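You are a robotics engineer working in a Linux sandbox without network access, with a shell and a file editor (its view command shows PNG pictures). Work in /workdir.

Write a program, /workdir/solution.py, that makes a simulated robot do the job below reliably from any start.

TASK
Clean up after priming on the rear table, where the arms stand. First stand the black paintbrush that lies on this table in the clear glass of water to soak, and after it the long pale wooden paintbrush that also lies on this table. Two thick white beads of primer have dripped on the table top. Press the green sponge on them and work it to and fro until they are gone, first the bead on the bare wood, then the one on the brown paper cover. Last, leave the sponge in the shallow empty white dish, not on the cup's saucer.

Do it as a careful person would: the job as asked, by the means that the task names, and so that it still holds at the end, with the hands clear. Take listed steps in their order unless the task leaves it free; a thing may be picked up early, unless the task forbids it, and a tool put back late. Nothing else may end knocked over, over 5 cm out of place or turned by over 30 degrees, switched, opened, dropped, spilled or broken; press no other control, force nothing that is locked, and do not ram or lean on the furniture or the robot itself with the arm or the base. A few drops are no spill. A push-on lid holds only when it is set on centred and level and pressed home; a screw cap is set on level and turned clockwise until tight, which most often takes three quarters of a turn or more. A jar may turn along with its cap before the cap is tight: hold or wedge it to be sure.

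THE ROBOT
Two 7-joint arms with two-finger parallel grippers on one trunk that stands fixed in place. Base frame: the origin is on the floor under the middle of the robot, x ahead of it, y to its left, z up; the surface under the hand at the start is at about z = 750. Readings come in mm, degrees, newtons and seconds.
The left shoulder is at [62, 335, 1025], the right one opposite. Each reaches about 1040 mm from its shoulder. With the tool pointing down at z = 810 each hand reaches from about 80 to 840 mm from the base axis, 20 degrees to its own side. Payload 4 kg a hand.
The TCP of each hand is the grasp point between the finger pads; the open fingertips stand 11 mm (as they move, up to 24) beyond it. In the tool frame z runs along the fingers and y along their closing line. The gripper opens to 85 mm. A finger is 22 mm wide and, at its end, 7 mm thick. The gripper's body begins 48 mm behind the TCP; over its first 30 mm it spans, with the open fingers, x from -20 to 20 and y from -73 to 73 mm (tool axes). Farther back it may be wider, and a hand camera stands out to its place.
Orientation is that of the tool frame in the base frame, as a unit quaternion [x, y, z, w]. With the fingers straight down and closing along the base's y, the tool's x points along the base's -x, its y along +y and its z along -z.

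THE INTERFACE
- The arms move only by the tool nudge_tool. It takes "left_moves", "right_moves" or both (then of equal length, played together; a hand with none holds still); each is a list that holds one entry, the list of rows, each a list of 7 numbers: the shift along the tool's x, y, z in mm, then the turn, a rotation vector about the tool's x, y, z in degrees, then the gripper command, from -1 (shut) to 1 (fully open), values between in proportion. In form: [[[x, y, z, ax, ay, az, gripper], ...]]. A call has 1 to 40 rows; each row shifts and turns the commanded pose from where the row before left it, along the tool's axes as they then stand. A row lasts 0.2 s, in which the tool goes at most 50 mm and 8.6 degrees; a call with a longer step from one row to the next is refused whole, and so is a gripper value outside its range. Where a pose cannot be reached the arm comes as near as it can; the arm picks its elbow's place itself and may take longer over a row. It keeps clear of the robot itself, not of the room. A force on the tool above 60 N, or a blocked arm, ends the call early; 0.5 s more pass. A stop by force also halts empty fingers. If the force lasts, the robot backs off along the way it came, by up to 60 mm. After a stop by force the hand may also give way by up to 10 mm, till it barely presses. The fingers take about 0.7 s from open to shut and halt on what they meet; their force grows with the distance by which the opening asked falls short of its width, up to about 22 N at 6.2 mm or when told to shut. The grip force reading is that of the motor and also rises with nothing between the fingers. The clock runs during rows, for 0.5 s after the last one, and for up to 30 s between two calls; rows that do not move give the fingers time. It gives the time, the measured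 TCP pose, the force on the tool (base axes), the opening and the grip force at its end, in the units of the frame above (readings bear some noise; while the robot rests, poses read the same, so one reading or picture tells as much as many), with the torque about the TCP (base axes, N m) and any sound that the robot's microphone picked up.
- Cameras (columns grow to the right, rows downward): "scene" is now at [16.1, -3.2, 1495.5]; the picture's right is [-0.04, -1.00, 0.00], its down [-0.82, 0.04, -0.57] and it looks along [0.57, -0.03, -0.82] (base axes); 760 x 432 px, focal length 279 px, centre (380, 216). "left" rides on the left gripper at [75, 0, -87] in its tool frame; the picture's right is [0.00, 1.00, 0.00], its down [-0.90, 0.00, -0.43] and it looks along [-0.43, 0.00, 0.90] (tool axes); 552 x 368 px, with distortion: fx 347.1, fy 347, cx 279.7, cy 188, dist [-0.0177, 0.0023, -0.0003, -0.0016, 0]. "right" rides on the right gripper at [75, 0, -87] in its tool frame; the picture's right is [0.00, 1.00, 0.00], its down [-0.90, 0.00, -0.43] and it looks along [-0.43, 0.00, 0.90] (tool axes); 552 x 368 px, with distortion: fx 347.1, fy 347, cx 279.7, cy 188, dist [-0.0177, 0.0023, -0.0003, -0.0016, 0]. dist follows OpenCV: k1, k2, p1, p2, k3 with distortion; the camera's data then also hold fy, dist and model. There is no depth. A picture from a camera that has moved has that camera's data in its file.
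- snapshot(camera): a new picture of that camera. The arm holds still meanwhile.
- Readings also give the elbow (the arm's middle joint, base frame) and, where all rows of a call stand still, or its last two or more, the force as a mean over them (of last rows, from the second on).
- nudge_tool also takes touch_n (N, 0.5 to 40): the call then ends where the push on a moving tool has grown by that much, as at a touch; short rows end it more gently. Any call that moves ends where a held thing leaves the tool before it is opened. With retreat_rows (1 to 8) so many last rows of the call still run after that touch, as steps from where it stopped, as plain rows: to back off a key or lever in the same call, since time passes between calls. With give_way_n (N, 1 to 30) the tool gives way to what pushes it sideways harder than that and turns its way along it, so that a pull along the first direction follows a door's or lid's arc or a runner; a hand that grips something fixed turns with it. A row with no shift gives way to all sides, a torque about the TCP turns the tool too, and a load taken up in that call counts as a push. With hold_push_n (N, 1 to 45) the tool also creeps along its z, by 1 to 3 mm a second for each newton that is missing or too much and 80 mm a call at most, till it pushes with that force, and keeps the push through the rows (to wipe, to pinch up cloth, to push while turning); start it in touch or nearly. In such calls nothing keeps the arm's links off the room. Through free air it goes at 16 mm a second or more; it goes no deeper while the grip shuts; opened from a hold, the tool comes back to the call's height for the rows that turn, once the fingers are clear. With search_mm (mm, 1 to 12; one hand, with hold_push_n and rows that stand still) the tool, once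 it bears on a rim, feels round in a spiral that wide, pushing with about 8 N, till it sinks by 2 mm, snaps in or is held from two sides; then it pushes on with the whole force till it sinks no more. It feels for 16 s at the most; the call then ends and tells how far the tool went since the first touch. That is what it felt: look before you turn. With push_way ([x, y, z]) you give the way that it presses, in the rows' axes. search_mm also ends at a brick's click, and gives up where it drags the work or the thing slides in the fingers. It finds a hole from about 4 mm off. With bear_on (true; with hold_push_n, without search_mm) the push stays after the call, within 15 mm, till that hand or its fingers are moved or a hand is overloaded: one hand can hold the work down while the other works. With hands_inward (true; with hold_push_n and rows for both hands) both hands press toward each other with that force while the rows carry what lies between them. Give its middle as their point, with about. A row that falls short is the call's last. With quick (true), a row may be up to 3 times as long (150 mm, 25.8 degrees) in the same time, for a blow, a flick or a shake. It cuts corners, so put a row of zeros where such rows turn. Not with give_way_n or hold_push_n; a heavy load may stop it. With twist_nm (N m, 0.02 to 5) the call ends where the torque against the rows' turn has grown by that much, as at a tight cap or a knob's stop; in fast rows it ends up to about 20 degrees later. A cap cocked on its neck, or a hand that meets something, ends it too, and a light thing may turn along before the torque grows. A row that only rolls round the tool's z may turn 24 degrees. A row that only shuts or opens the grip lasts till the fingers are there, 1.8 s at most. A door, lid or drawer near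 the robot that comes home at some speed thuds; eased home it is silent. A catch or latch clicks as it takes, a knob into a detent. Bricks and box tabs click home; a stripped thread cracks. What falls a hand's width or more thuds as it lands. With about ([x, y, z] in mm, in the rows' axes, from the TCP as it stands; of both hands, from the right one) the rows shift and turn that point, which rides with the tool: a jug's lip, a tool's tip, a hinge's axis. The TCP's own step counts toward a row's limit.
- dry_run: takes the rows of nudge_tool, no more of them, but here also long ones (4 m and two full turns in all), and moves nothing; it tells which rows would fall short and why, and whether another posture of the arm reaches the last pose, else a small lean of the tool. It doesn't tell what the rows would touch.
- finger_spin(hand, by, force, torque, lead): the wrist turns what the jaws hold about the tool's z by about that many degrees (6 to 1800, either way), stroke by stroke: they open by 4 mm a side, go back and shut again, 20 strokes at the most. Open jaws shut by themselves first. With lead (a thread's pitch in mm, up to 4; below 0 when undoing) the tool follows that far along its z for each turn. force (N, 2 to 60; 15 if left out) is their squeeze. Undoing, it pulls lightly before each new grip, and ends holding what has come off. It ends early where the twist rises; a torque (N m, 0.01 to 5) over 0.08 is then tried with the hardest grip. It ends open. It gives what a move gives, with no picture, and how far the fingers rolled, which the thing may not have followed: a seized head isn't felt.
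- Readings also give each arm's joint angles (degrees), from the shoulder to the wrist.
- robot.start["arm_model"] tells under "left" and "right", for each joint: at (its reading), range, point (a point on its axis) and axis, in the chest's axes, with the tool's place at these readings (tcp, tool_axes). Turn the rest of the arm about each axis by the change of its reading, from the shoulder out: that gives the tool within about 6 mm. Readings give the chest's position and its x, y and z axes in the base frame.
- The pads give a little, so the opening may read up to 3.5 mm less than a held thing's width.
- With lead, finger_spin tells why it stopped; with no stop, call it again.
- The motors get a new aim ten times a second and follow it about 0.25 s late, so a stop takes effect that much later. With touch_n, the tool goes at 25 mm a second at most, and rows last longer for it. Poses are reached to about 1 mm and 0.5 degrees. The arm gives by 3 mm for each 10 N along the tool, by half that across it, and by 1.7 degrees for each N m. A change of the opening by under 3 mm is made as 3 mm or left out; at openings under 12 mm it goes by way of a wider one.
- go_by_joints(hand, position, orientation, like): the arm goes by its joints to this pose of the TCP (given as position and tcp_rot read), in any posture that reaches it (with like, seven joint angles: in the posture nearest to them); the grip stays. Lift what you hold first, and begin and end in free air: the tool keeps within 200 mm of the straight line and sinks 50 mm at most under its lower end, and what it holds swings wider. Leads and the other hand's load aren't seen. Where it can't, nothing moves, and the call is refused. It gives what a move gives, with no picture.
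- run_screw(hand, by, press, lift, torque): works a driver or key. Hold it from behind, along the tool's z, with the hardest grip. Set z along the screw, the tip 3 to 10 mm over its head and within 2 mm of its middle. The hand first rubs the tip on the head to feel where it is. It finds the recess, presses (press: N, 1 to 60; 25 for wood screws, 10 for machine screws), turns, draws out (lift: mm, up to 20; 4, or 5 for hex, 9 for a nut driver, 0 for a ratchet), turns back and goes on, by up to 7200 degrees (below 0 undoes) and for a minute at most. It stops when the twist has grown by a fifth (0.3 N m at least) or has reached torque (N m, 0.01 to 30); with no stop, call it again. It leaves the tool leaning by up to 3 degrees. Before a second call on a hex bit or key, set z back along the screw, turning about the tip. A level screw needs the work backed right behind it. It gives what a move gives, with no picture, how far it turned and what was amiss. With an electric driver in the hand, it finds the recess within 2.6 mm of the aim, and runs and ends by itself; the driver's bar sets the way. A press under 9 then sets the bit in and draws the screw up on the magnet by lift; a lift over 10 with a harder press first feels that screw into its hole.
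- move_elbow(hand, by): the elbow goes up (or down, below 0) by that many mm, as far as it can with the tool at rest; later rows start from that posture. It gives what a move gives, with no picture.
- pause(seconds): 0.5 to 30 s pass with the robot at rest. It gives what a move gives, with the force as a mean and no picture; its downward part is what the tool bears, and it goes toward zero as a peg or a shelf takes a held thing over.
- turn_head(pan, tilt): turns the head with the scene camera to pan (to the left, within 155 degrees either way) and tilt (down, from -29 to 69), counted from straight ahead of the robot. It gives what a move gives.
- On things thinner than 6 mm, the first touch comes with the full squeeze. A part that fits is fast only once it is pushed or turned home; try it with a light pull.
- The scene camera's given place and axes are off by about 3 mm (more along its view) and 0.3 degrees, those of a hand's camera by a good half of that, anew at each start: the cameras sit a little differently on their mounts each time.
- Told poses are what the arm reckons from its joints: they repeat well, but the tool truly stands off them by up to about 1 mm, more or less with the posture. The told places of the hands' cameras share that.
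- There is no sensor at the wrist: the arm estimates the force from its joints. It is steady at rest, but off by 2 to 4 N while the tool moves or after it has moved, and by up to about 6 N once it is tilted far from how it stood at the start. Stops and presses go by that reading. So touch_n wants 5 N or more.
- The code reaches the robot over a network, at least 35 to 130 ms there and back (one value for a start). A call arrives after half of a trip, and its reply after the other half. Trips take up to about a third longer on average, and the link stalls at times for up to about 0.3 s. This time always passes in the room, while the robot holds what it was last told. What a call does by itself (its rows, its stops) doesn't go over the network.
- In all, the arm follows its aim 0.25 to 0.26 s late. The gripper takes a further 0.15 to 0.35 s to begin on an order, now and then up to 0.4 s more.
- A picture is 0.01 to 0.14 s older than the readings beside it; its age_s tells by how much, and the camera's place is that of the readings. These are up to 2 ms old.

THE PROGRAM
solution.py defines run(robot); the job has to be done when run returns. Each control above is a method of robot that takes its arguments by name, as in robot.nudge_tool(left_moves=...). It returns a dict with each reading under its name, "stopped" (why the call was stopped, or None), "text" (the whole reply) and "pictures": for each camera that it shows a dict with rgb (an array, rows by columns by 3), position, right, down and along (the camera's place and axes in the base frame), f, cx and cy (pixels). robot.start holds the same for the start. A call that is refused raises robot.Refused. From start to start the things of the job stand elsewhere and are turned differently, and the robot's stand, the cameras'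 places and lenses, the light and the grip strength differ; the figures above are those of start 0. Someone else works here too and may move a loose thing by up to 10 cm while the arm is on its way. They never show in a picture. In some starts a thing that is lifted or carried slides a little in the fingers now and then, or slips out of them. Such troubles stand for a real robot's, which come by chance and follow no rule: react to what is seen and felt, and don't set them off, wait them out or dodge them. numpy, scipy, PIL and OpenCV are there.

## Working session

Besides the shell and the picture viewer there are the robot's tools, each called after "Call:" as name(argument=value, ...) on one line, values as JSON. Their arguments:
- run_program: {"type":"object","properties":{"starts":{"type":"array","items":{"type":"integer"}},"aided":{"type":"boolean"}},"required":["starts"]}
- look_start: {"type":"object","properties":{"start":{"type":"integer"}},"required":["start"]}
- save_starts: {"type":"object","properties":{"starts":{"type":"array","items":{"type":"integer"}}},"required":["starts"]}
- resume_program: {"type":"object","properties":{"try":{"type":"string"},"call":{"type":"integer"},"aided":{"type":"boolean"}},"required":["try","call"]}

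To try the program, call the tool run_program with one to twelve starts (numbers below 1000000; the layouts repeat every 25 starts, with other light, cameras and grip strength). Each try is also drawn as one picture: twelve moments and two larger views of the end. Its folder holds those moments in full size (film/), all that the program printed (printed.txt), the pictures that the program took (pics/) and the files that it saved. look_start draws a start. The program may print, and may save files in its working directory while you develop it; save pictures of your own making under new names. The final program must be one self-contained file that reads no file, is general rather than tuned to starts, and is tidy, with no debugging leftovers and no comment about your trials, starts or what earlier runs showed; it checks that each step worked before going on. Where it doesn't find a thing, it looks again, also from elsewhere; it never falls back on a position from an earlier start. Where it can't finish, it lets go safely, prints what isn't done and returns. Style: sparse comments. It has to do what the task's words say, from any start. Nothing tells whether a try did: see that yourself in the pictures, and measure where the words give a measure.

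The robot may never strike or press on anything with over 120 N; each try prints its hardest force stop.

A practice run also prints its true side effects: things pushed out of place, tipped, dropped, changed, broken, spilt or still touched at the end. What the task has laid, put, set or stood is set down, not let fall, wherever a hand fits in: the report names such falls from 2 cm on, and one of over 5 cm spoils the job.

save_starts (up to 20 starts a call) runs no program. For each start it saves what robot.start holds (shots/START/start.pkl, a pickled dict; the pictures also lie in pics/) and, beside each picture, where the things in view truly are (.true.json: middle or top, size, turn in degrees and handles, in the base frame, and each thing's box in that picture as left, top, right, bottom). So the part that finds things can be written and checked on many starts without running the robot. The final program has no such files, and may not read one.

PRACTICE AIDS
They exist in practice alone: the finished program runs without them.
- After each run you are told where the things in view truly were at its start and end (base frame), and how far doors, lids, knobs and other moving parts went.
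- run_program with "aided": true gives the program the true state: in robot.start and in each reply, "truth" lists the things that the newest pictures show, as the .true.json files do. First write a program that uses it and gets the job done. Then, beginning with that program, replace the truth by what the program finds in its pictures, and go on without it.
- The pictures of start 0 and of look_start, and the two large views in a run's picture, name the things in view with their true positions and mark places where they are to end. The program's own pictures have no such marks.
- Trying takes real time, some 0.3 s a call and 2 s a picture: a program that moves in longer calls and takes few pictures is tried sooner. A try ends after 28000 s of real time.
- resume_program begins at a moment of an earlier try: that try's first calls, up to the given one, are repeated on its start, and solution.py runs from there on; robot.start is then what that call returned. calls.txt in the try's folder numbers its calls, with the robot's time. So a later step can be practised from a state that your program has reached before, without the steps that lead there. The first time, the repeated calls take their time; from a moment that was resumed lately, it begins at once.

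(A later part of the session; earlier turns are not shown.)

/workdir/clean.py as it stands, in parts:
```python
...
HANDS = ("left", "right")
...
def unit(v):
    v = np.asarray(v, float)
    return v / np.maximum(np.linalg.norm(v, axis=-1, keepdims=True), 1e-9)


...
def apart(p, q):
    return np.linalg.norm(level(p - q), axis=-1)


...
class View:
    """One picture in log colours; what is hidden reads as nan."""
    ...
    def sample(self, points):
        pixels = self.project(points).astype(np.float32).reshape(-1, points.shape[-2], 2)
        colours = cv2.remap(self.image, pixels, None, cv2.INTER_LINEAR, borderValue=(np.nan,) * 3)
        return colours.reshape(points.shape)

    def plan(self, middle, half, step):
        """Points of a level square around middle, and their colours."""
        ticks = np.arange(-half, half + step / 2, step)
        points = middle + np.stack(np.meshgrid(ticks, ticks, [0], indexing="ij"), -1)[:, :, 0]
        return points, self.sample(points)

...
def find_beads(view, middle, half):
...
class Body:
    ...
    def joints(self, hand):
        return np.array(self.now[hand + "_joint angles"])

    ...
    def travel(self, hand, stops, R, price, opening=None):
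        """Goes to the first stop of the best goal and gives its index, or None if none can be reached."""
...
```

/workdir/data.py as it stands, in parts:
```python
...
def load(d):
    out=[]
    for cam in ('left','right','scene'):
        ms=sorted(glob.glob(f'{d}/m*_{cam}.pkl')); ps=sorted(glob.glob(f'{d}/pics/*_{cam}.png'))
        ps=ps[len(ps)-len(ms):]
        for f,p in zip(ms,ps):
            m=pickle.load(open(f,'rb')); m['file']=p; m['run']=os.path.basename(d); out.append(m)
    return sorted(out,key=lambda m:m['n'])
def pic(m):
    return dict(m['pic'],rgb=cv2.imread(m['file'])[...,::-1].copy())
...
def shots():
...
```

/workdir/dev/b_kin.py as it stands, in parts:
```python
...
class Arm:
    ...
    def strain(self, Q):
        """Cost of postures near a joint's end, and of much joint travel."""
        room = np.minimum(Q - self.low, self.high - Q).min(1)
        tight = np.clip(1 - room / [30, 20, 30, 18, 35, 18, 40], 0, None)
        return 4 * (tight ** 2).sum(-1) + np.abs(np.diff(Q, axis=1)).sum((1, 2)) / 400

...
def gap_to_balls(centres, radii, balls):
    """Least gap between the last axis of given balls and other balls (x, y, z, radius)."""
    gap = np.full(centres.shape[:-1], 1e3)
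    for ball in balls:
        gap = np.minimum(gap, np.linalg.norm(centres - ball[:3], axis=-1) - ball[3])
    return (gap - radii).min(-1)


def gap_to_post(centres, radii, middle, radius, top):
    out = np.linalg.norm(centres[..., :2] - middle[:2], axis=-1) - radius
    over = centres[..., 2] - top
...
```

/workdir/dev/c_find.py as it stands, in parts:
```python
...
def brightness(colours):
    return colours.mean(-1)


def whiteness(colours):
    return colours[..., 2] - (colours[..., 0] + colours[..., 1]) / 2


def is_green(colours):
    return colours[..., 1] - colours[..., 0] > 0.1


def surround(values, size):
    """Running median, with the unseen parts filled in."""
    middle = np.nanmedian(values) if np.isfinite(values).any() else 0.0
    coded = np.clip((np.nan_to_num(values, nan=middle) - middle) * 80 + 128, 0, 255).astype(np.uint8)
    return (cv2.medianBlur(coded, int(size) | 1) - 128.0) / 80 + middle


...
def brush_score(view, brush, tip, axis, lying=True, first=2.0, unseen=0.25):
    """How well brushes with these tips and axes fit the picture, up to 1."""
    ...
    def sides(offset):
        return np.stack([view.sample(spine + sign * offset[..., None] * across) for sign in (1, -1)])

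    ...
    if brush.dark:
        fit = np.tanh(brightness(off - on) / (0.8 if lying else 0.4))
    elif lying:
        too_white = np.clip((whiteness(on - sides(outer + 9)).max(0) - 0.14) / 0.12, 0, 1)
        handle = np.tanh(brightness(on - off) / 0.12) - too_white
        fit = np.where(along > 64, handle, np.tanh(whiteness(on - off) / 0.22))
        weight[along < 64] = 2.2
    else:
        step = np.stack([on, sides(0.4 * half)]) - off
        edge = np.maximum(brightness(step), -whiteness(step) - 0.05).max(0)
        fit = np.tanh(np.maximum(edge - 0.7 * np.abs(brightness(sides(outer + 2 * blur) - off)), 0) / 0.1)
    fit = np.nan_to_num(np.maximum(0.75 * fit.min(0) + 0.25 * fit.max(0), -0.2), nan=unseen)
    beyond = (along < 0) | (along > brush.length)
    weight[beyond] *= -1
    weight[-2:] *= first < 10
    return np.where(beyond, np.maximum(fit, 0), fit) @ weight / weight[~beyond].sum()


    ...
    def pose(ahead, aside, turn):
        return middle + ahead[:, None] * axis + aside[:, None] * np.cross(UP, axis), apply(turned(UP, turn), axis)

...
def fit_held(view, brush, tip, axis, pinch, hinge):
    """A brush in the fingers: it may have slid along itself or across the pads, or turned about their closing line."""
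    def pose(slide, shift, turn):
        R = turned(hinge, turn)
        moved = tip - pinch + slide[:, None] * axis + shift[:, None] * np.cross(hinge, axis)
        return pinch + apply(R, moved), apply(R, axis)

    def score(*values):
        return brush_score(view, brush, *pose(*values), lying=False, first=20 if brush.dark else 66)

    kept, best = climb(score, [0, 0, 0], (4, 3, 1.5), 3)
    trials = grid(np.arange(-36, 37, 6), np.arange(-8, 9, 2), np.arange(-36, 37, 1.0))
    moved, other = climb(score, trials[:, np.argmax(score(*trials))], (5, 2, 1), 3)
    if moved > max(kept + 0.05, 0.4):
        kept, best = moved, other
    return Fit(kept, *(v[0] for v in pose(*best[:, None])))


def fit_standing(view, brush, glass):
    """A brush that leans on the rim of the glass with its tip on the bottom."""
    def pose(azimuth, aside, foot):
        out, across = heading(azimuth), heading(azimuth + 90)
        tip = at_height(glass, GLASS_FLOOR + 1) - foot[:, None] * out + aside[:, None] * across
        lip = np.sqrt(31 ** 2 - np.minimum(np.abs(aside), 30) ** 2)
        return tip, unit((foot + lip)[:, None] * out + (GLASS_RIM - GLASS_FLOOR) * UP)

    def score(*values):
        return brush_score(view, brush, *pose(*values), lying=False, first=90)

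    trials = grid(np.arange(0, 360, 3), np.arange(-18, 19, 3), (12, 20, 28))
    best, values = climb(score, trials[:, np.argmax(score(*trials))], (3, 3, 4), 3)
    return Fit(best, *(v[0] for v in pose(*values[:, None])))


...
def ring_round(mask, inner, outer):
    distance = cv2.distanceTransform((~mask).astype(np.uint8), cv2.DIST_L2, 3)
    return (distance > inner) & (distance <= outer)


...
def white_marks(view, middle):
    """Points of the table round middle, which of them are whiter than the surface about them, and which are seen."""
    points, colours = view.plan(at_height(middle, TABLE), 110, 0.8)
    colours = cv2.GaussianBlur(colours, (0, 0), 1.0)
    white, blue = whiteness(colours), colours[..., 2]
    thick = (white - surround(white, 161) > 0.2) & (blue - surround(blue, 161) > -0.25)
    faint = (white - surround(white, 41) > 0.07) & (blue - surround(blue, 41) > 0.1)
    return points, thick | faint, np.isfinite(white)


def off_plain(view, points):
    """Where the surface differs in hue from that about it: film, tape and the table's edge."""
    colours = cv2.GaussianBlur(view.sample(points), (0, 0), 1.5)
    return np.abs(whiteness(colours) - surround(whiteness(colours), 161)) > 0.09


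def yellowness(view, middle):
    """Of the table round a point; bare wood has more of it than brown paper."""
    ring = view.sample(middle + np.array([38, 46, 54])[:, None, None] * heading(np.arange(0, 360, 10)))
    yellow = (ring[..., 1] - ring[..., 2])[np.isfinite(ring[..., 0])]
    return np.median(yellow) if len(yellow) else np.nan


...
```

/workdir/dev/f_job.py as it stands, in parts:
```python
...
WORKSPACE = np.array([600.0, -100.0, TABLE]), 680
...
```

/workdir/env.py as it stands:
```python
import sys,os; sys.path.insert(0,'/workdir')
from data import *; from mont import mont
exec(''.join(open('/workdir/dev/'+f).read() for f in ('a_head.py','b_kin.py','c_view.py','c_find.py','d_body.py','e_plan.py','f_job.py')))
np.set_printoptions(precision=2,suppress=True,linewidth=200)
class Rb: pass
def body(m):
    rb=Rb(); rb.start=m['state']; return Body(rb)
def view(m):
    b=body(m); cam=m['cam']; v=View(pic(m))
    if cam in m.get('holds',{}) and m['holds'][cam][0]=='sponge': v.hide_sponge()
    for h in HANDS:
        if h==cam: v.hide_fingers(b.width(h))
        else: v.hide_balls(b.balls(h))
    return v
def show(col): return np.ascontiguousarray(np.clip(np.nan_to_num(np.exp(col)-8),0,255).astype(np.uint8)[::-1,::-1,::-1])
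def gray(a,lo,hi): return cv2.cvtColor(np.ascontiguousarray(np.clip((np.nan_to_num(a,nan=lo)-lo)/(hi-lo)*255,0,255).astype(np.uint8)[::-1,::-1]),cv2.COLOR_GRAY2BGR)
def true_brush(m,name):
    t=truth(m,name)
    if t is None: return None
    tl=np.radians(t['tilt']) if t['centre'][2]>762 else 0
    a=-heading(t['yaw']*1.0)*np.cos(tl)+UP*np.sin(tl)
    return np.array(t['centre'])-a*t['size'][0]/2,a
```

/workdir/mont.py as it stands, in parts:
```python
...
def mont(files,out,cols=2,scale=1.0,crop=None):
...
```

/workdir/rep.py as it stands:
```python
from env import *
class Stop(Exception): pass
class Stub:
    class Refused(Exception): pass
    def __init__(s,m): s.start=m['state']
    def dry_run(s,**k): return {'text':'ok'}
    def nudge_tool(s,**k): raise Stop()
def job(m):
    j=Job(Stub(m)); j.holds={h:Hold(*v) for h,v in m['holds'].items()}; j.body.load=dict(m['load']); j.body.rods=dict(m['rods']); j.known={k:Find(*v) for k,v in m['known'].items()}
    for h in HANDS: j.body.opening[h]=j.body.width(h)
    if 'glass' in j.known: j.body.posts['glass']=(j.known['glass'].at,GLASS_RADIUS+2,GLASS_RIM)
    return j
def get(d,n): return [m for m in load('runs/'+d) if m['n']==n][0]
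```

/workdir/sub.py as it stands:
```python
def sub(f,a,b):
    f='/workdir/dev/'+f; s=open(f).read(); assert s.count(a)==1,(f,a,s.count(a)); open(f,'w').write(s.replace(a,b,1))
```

View /workdir/view/a.png

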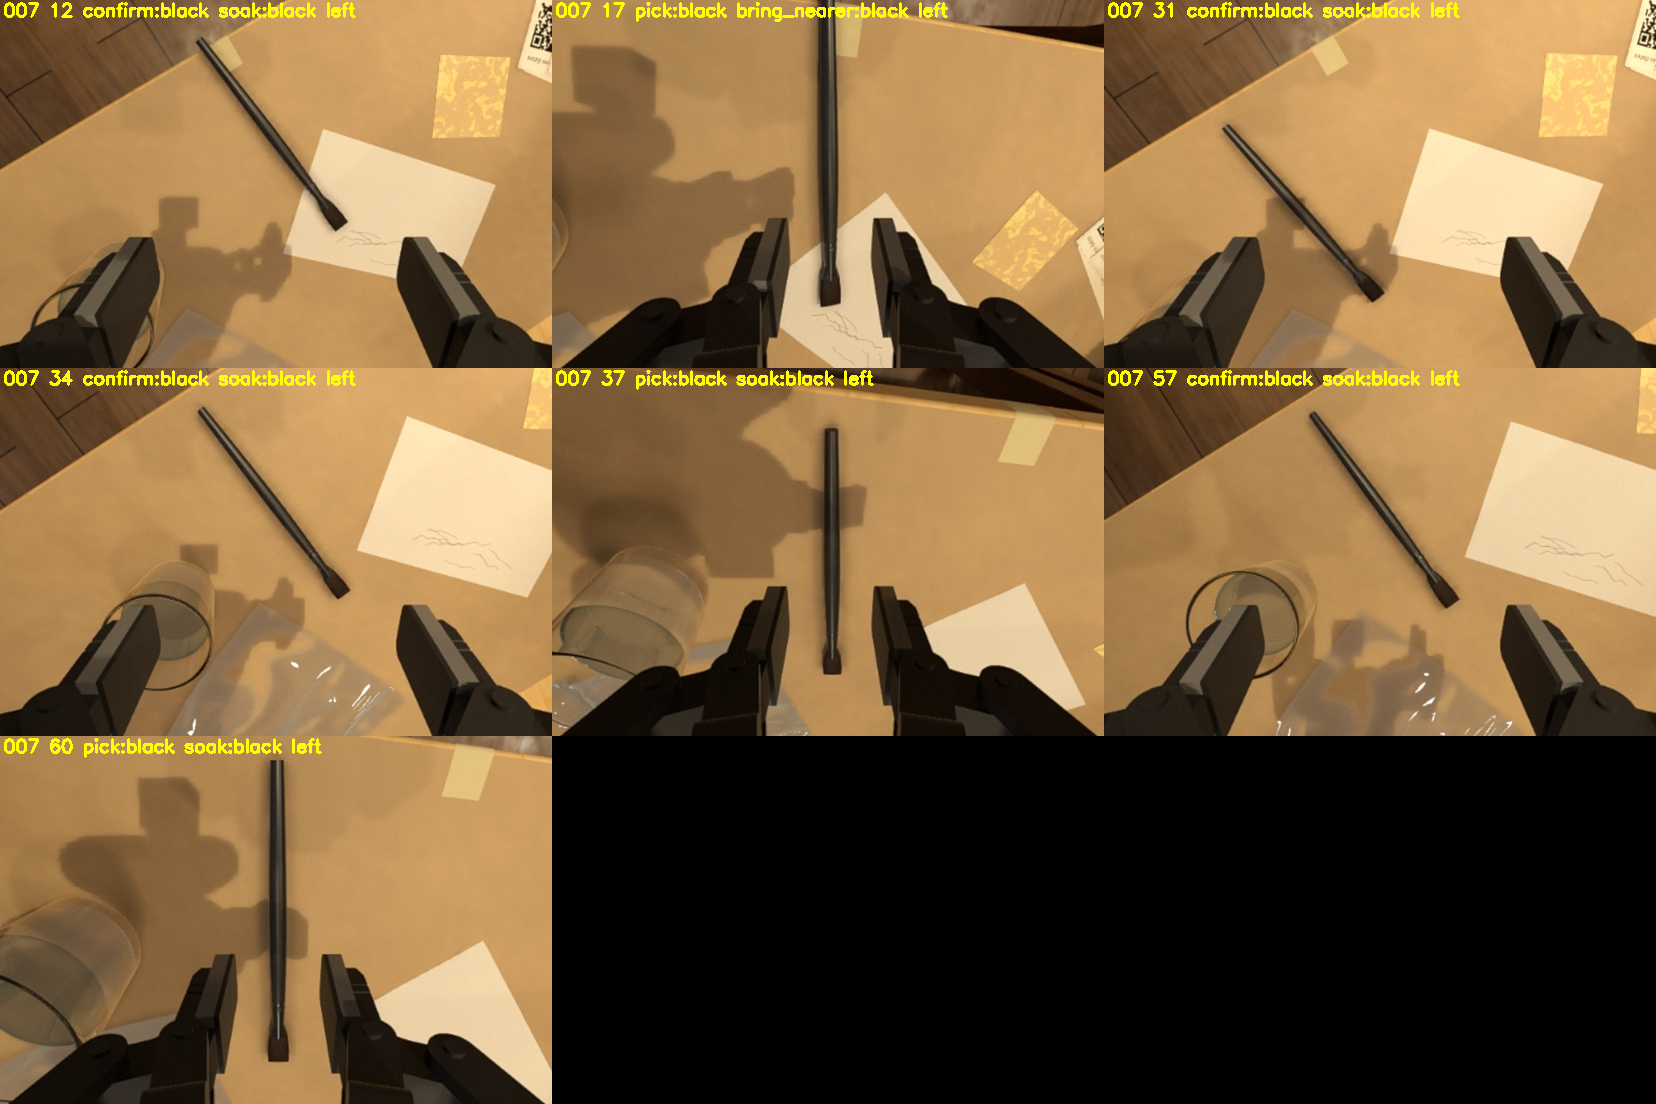

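```bash
cd /workdir && python - <<'EOF'
from rep import *
import glob
M=[m for d in sorted(glob.glob('runs/00[67]*')) for m in load(d)]
Q=np.array([[body(m).joints(h) for h in HANDS] for m in M])
for h in (0,1): print(np.percentile(Q[:,h],[0,2,10,50,90,98,100],axis=0).round())
for m,q in zip(M,Q):
    for h in (0,1):
        if q[h,5]<10: print(m['run'],m['n'],m['tag'],HANDS[h],q[h].round())
EOF
```

```text
[[ -87.  -28.  -92.   15.  -72.  -24. -139.]
 [ -83.   -9.  -49.   29.  -57.   45. -121.]
 [ -59.    7.  -35.   41.  -12.   74.  -79.]
 [ -32.   11.    5.   74.   -1.   96.   -2.]
 [  21.   50.   33.   84.   18.   96.   11.]
 [  33.   64.   46.  121.   38.  109.  146.]
 [  62.   73.   65.  126.   52.  113.  165.]]
[[-140.  -64. -150.   22.  -68. -105. -147.]
 [-133.  -60. -118.   30.  -48.  -89. -129.]
 [-104.    9.  -90.   38.  -18.   34. -104.]
 [ -12.   18.   -7.   74.    4.   89.   -2.]
 [  42.   66.   60.   96.   69.   99.  113.]
 [  59.   71.   74.  123.  150.  103.  149.]
 [  65.  104.   75.  134.  166.  107.  175.]]
007_start10 143 watch:black stand:black left [-23.  38. -20.  92.   0.  -6.  14.]
007_start10 145 stand:black soak:black left [-25.  47. -20. 102.   4. -24.  14.]
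007_start2 54 watch:pale stand:pale right [ 43.  60. -46.  66.  38.   1.  16.]
007_start2 56 stand:pale soak:pale right [ 43.  63. -42.  69.  38.  -6.  17.]
007_start2 62 watch:pale stand:pale right [ 44.  60. -45.  66.  37.   1.  16.]
007_start2 64 stand:pale soak:pale right [ 44.  66. -38.  72.  37. -12.  18.]
007_start4 70 watch:black stand:black right [ 42.   8. -35. 134. -49. -46.  79.]
007_start4 72 stand:black soak:black right [ 42.   8. -35. 134. -48. -46.  78.]
007_start8 108 watch:pale stand:pale right [ 44.  51. -26.  71.  47.  -3. -17.]
007_start8 111 watch:pale stand:pale right [ 44.  51. -26.  71.  47.  -3. -17.]
007_start8 121 watch:pale stand:pale right [ 52.  49.  -8.  76.  58. -15. -38.]
007_start8 123 stand:pale soak:pale right [ 57.  55.   4.  82.  41. -29. -26.]
007_start8 132 confirm:glass stands:pale right [ -8.  17.  71.  74. 163. -99. 136.]
007_start8 136 survey find_both_beads right [ -8.  17.  71.  74. 163. -99. 136.]
007_start8 139 confirm:bead find_both_beads right [ -8.  17.  71.  74. 164. -99. 136.]
007_start8 144 confirm:bead find_both_beads right [ 29.  58.  54.  44. 130. -88.  65.]
007_start8 147 confirm:bead find_both_beads right [ 35.  62.  70.  49. 115. -91. -79.]
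007_start8 150 confirm:sponge sponge_hand right [ 41.  40.  73. 109. 123. -90. -39.]
007_start8 153 sponge_hand wipe right [ 34.  30.  26. 104. 150. -60. 141.]
007_start8 158 sponge_hand wipe right [ 34.  30.  25. 105. 151. -59. 141.]
007_start8 168 primer_left wipe right [ 24.  54.  47.  44. 115. -84. -23.]
007_start8 178 primer_left wipe right [ 24.  54.  47.  44. 115. -84. -23.]
007_start8 181 primer_left wipe right [ 27.  47.  49.  61. 116. -82. -14.]
007_start8 191 primer_left wipe right [ 23.  54.  47.  43. 115. -84. -23.]
007_start8 201 primer_left wipe right [ 60.  46.  32.  59. 121. -86.   0.]
007_start8 211 primer_left wipe right [  60.   56.   29.   34.  128. -105.   10.]
007_start8 214 confirm:dish put_away right [ 44.  21.  50.  98. 158. -92.  36.]
007_start8 217 put_away right [ 13.  18.  38. 124. 150. -53. 134.]
007_start8 224 put_away right [ 20.   9.  42. 117. 166. -60. 119.]
```

```bash
cd /workdir && cp -r dev old/dev007 && python - <<'EOF'
from sub import sub
# --- kinematics
sub('b_kin.py','''        """Cost of postures near a joint's end, and of much joint travel."""''','''        """Cost of postures near a joint's end, of much joint travel, and of ending with the wrist bent backward."""''')
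sub('b_kin.py','''        return 4 * (tight ** 2).sum(-1) + np.abs(np.diff(Q, axis=1)).sum((1, 2)) / 400''','''        backward = np.clip((20 - Q[:, -1, 5]) / 60, 0, 1)
        return 4 * (tight ** 2).sum(-1) + np.abs(np.diff(Q, axis=1)).sum((1, 2)) / 400 + 2.5 * backward''')
sub('b_kin.py','''    return (gap - radii).min(-1)



def gap_to_lines''','''    return (gap - radii).min(-1)


def gap_to_lines''')
# --- finding
sub('c_find.py','''        step = np.stack([on, sides(0.4 * half)]) - off
        edge = np.maximum(brightness(step), -whiteness(step) - 0.05).max(0)
        fit = np.tanh(np.maximum(edge - 0.7 * np.abs(brightness(sides(outer + 2 * blur) - off)), 0) / 0.1)
    fit = np.nan_to_num(np.maximum(0.75 * fit.min(0) + 0.25 * fit.max(0), -0.2), nan=unseen)''','''        # In the air the pale brush may be lighter or darker than what is behind it, but is of one colour.
        fit = np.tanh(np.maximum(unlike(on - off) - 1.4 * unlike(sides(outer + 1.5 * blur) - off), 0) / 0.1)
        fit = np.where(np.isnan(fit), 0.7 * fit[::-1], fit)
        colour = np.ma.masked_invalid(np.fmax(*on))
        odd = (colour - np.ma.median(colour[:, along > 64], 1, keepdims=True)).filled(0)
        fit *= np.where(along > 64, np.exp(-(np.abs(brightness(odd)) / 0.6 + np.abs(whiteness(odd)) / 0.2) ** 2), 1)
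    fit = np.nan_to_num(np.maximum(0.8 * fit.min(0) + 0.2 * fit.max(0), -0.2), nan=unseen)''')
sub('c_find.py','''def is_green(colours):''','''def unlike(difference):
    return np.abs(brightness(difference)) + np.abs(whiteness(difference))


def is_green(colours):''')
sub('c_find.py','''        return brush_score(view, brush, *pose(*values), lying=False, first=20 if brush.dark else 66)
''','''        return brush_score(view, brush, *pose(*values), lying=False) - np.abs(values[0]) / 1000
''')
sub('c_find.py','''    if moved > max(kept + 0.05, 0.4):''','''    if moved > max(kept + 0.08, 0.47):''')
sub('c_find.py','''def fit_standing(view, brush, glass):''','''def fit_standing(views, brush, glass):''')
sub('c_find.py','''        return brush_score(view, brush, *pose(*values), lying=False, first=90)
''','''        return np.mean([brush_score(view, brush, *pose(*values), lying=False, first=90) for view in views], 0)
''')
sub('c_find.py','''    colours = cv2.GaussianBlur(colours, (0, 0), 1.0)
    white, blue = whiteness(colours), colours[..., 2]
    thick = (white - surround(white, 161) > 0.2) & (blue - surround(blue, 161) > -0.25)
    faint = (white - surround(white, 41) > 0.07) & (blue - surround(blue, 41) > 0.1)
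    return points, thick | faint, np.isfinite(white)
''','''    colours = cv2.GaussianBlur(colours, (0, 0), 1.0)
    # Red is left out: it may be at its limit in bright light.
    white, blue = colours[..., 2] - colours[..., 1], colours[..., 2]
    thick = (white - surround(white, 161) > 0.17) & (blue - surround(blue, 161) > -0.25)
    faint = (white - surround(white, 41) > 0.085) & (blue - surround(blue, 41) > 0.15)
    seen = ~ring_round(np.isnan(white) | (np.nan_to_num(np.nanmedian(blue) - blue) > 1.0), -1, 4)
    return points, (thick | faint) & seen, seen
''')
sub('c_find.py','''    colours = cv2.GaussianBlur(view.sample(points), (0, 0), 1.5)
    return np.abs(whiteness(colours) - surround(whiteness(colours), 161)) > 0.09
''','''    colours = cv2.GaussianBlur(view.sample(points), (0, 0), 1.5)
    white = colours[..., 2] - colours[..., 1]
    return np.abs(white - surround(white, 161)) > 0.08
''')
EOF
cat > evalm.py <<'EOF'
from env import *
import glob,warnings; warnings.simplefilter('ignore')
ims=[]
for d in sorted(glob.glob(sys.argv[1])):
    beads=[]
    for l in open(d+'/printed.txt' if not os.path.exists(d+'/log.txt') else d+'/log.txt'):
        if 'yellowness' in l: beads.append(np.array([float(x) for x in l.split('[')[1].split(']')[0].split()]))
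    Z={}; out=[]
    for m in load(d):
        v=None
        if m['tag'].startswith('confirm:bead'):
            v=view(m); k=max(range(len(beads)),key=lambda k: unit(beads[k]-v.eye)@v.axes[2]); at=beads[k]
            points, marks, seen = white_marks(v, at)
            labels = cv2.connectedComponents(marks.astype(np.uint8))[1]
            own = labels == np.bincount(labels[marks & (apart(points, at) < 20)], minlength=1).argmax()
            near = ring_round(own, -1, 10)
            foreign = ring_round((marks | ~seen | off_plain(v, points)) & ~near, -1, 8)
            Z[k]=zone=ring_round(own,-1,4) | (apart(points, at) < 66) & ~foreign
            im=show(v.sample(points)); im[ring_round(zone,0,1.5)[::-1,::-1]]=(0,255,0); cv2.putText(im,f"{m['run']} {m['n']}",(3,16),0,0.5,(255,0,255),2); ims.append(im)
        if m['tag'].startswith('primer_left'):
            v=view(m); k=max(range(len(beads)),key=lambda k: unit(beads[k]-v.eye)@v.axes[2])
            points,marks,seen=white_marks(v,beads[k]); out.append(f"{m['n']}:{(marks&Z[k]).sum()}({seen[Z[k]].mean():.2f})")
    print(d,' '.join(out))
mont(ims,'view/a.png',6,0.9)
EOF
python evalm.py 'runs/00[67]*'
```

```text
runs/006_start0 
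runs/007_start10 219:0(0.94) 222:0(0.64) 232:0(0.94) 235:0(0.60)
runs/007_start2 106:378(0.95) 109:315(0.76) 119:190(0.96) 129:0(0.96) 139:0(0.96) 171:0(0.94) 174:0(0.67) 184:0(0.94) 187:0(0.65) 197:0(0.94) 200:0(0.64) 210:0(0.94) 213:0(0.63) 246:0(0.95) 249:0(0.77) 259:0(0.96) 269:0(0.95) 279:0(0.96) 311:0(0.96) 321:0(0.96) 331:0(0.95) 341:0(0.95) 372:0(0.94) 375:0(0.70) 385:0(0.95) 388:0(0.61)
runs/007_start4 146:225(0.94) 149:222(0.60) 159:0(0.95) 169:14(0.96) 179:0(0.94) 182:0(0.57)
runs/007_start8 168:285(0.96) 178:28(0.95) 181:25(0.68) 191:0(0.96) 201:8(0.96) 211:0(0.96)
runs/007_start9 
```

View /workdir/view/a.png

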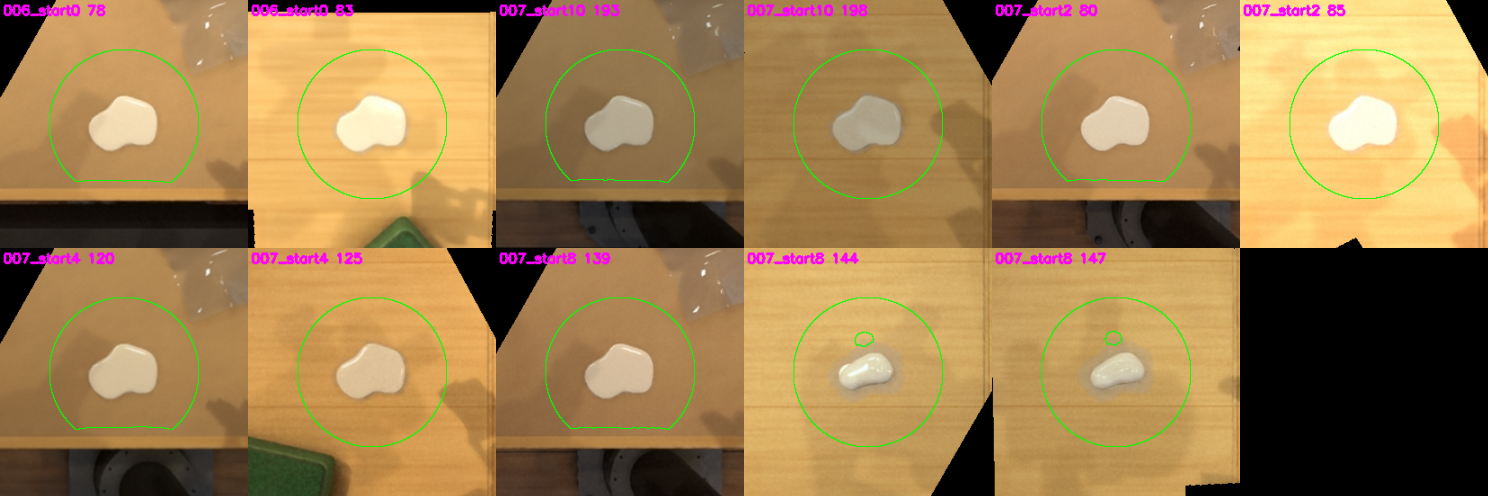

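```bash
cd /workdir && python - <<'EOF'
from env import *
ims=[]
for m in load('runs/007_start8'):
    if m['n']<150:
        v=View(pic(m)); p,c=v.plan(np.array([731,-128,750.]),130,1)
        if np.isfinite(c[110:150,110:150]).all():
            im=show(c); cv2.putText(im,f"{m['n']} {m['cam']}",(3,16),0,0.5,(255,0,255),2); ims.append(im)
for m in shots():
    if m['cam']=='scene':
        v=View(pic(m)); f=sorted([f for f in find_beads(v,*WORKSPACE) if f.at[1]<0],key=lambda f:-f.score)
        if f:
            p,c=v.plan(f[0].at,65,0.5); im=show(c); cv2.putText(im,f"{m['run']} {f[0].score:.2f}",(3,16),0,0.5,(255,0,255),2); ims.append(im)
mont(ims,'view/a.png',7,0.85)
EOF
```

```text
(no output)
```

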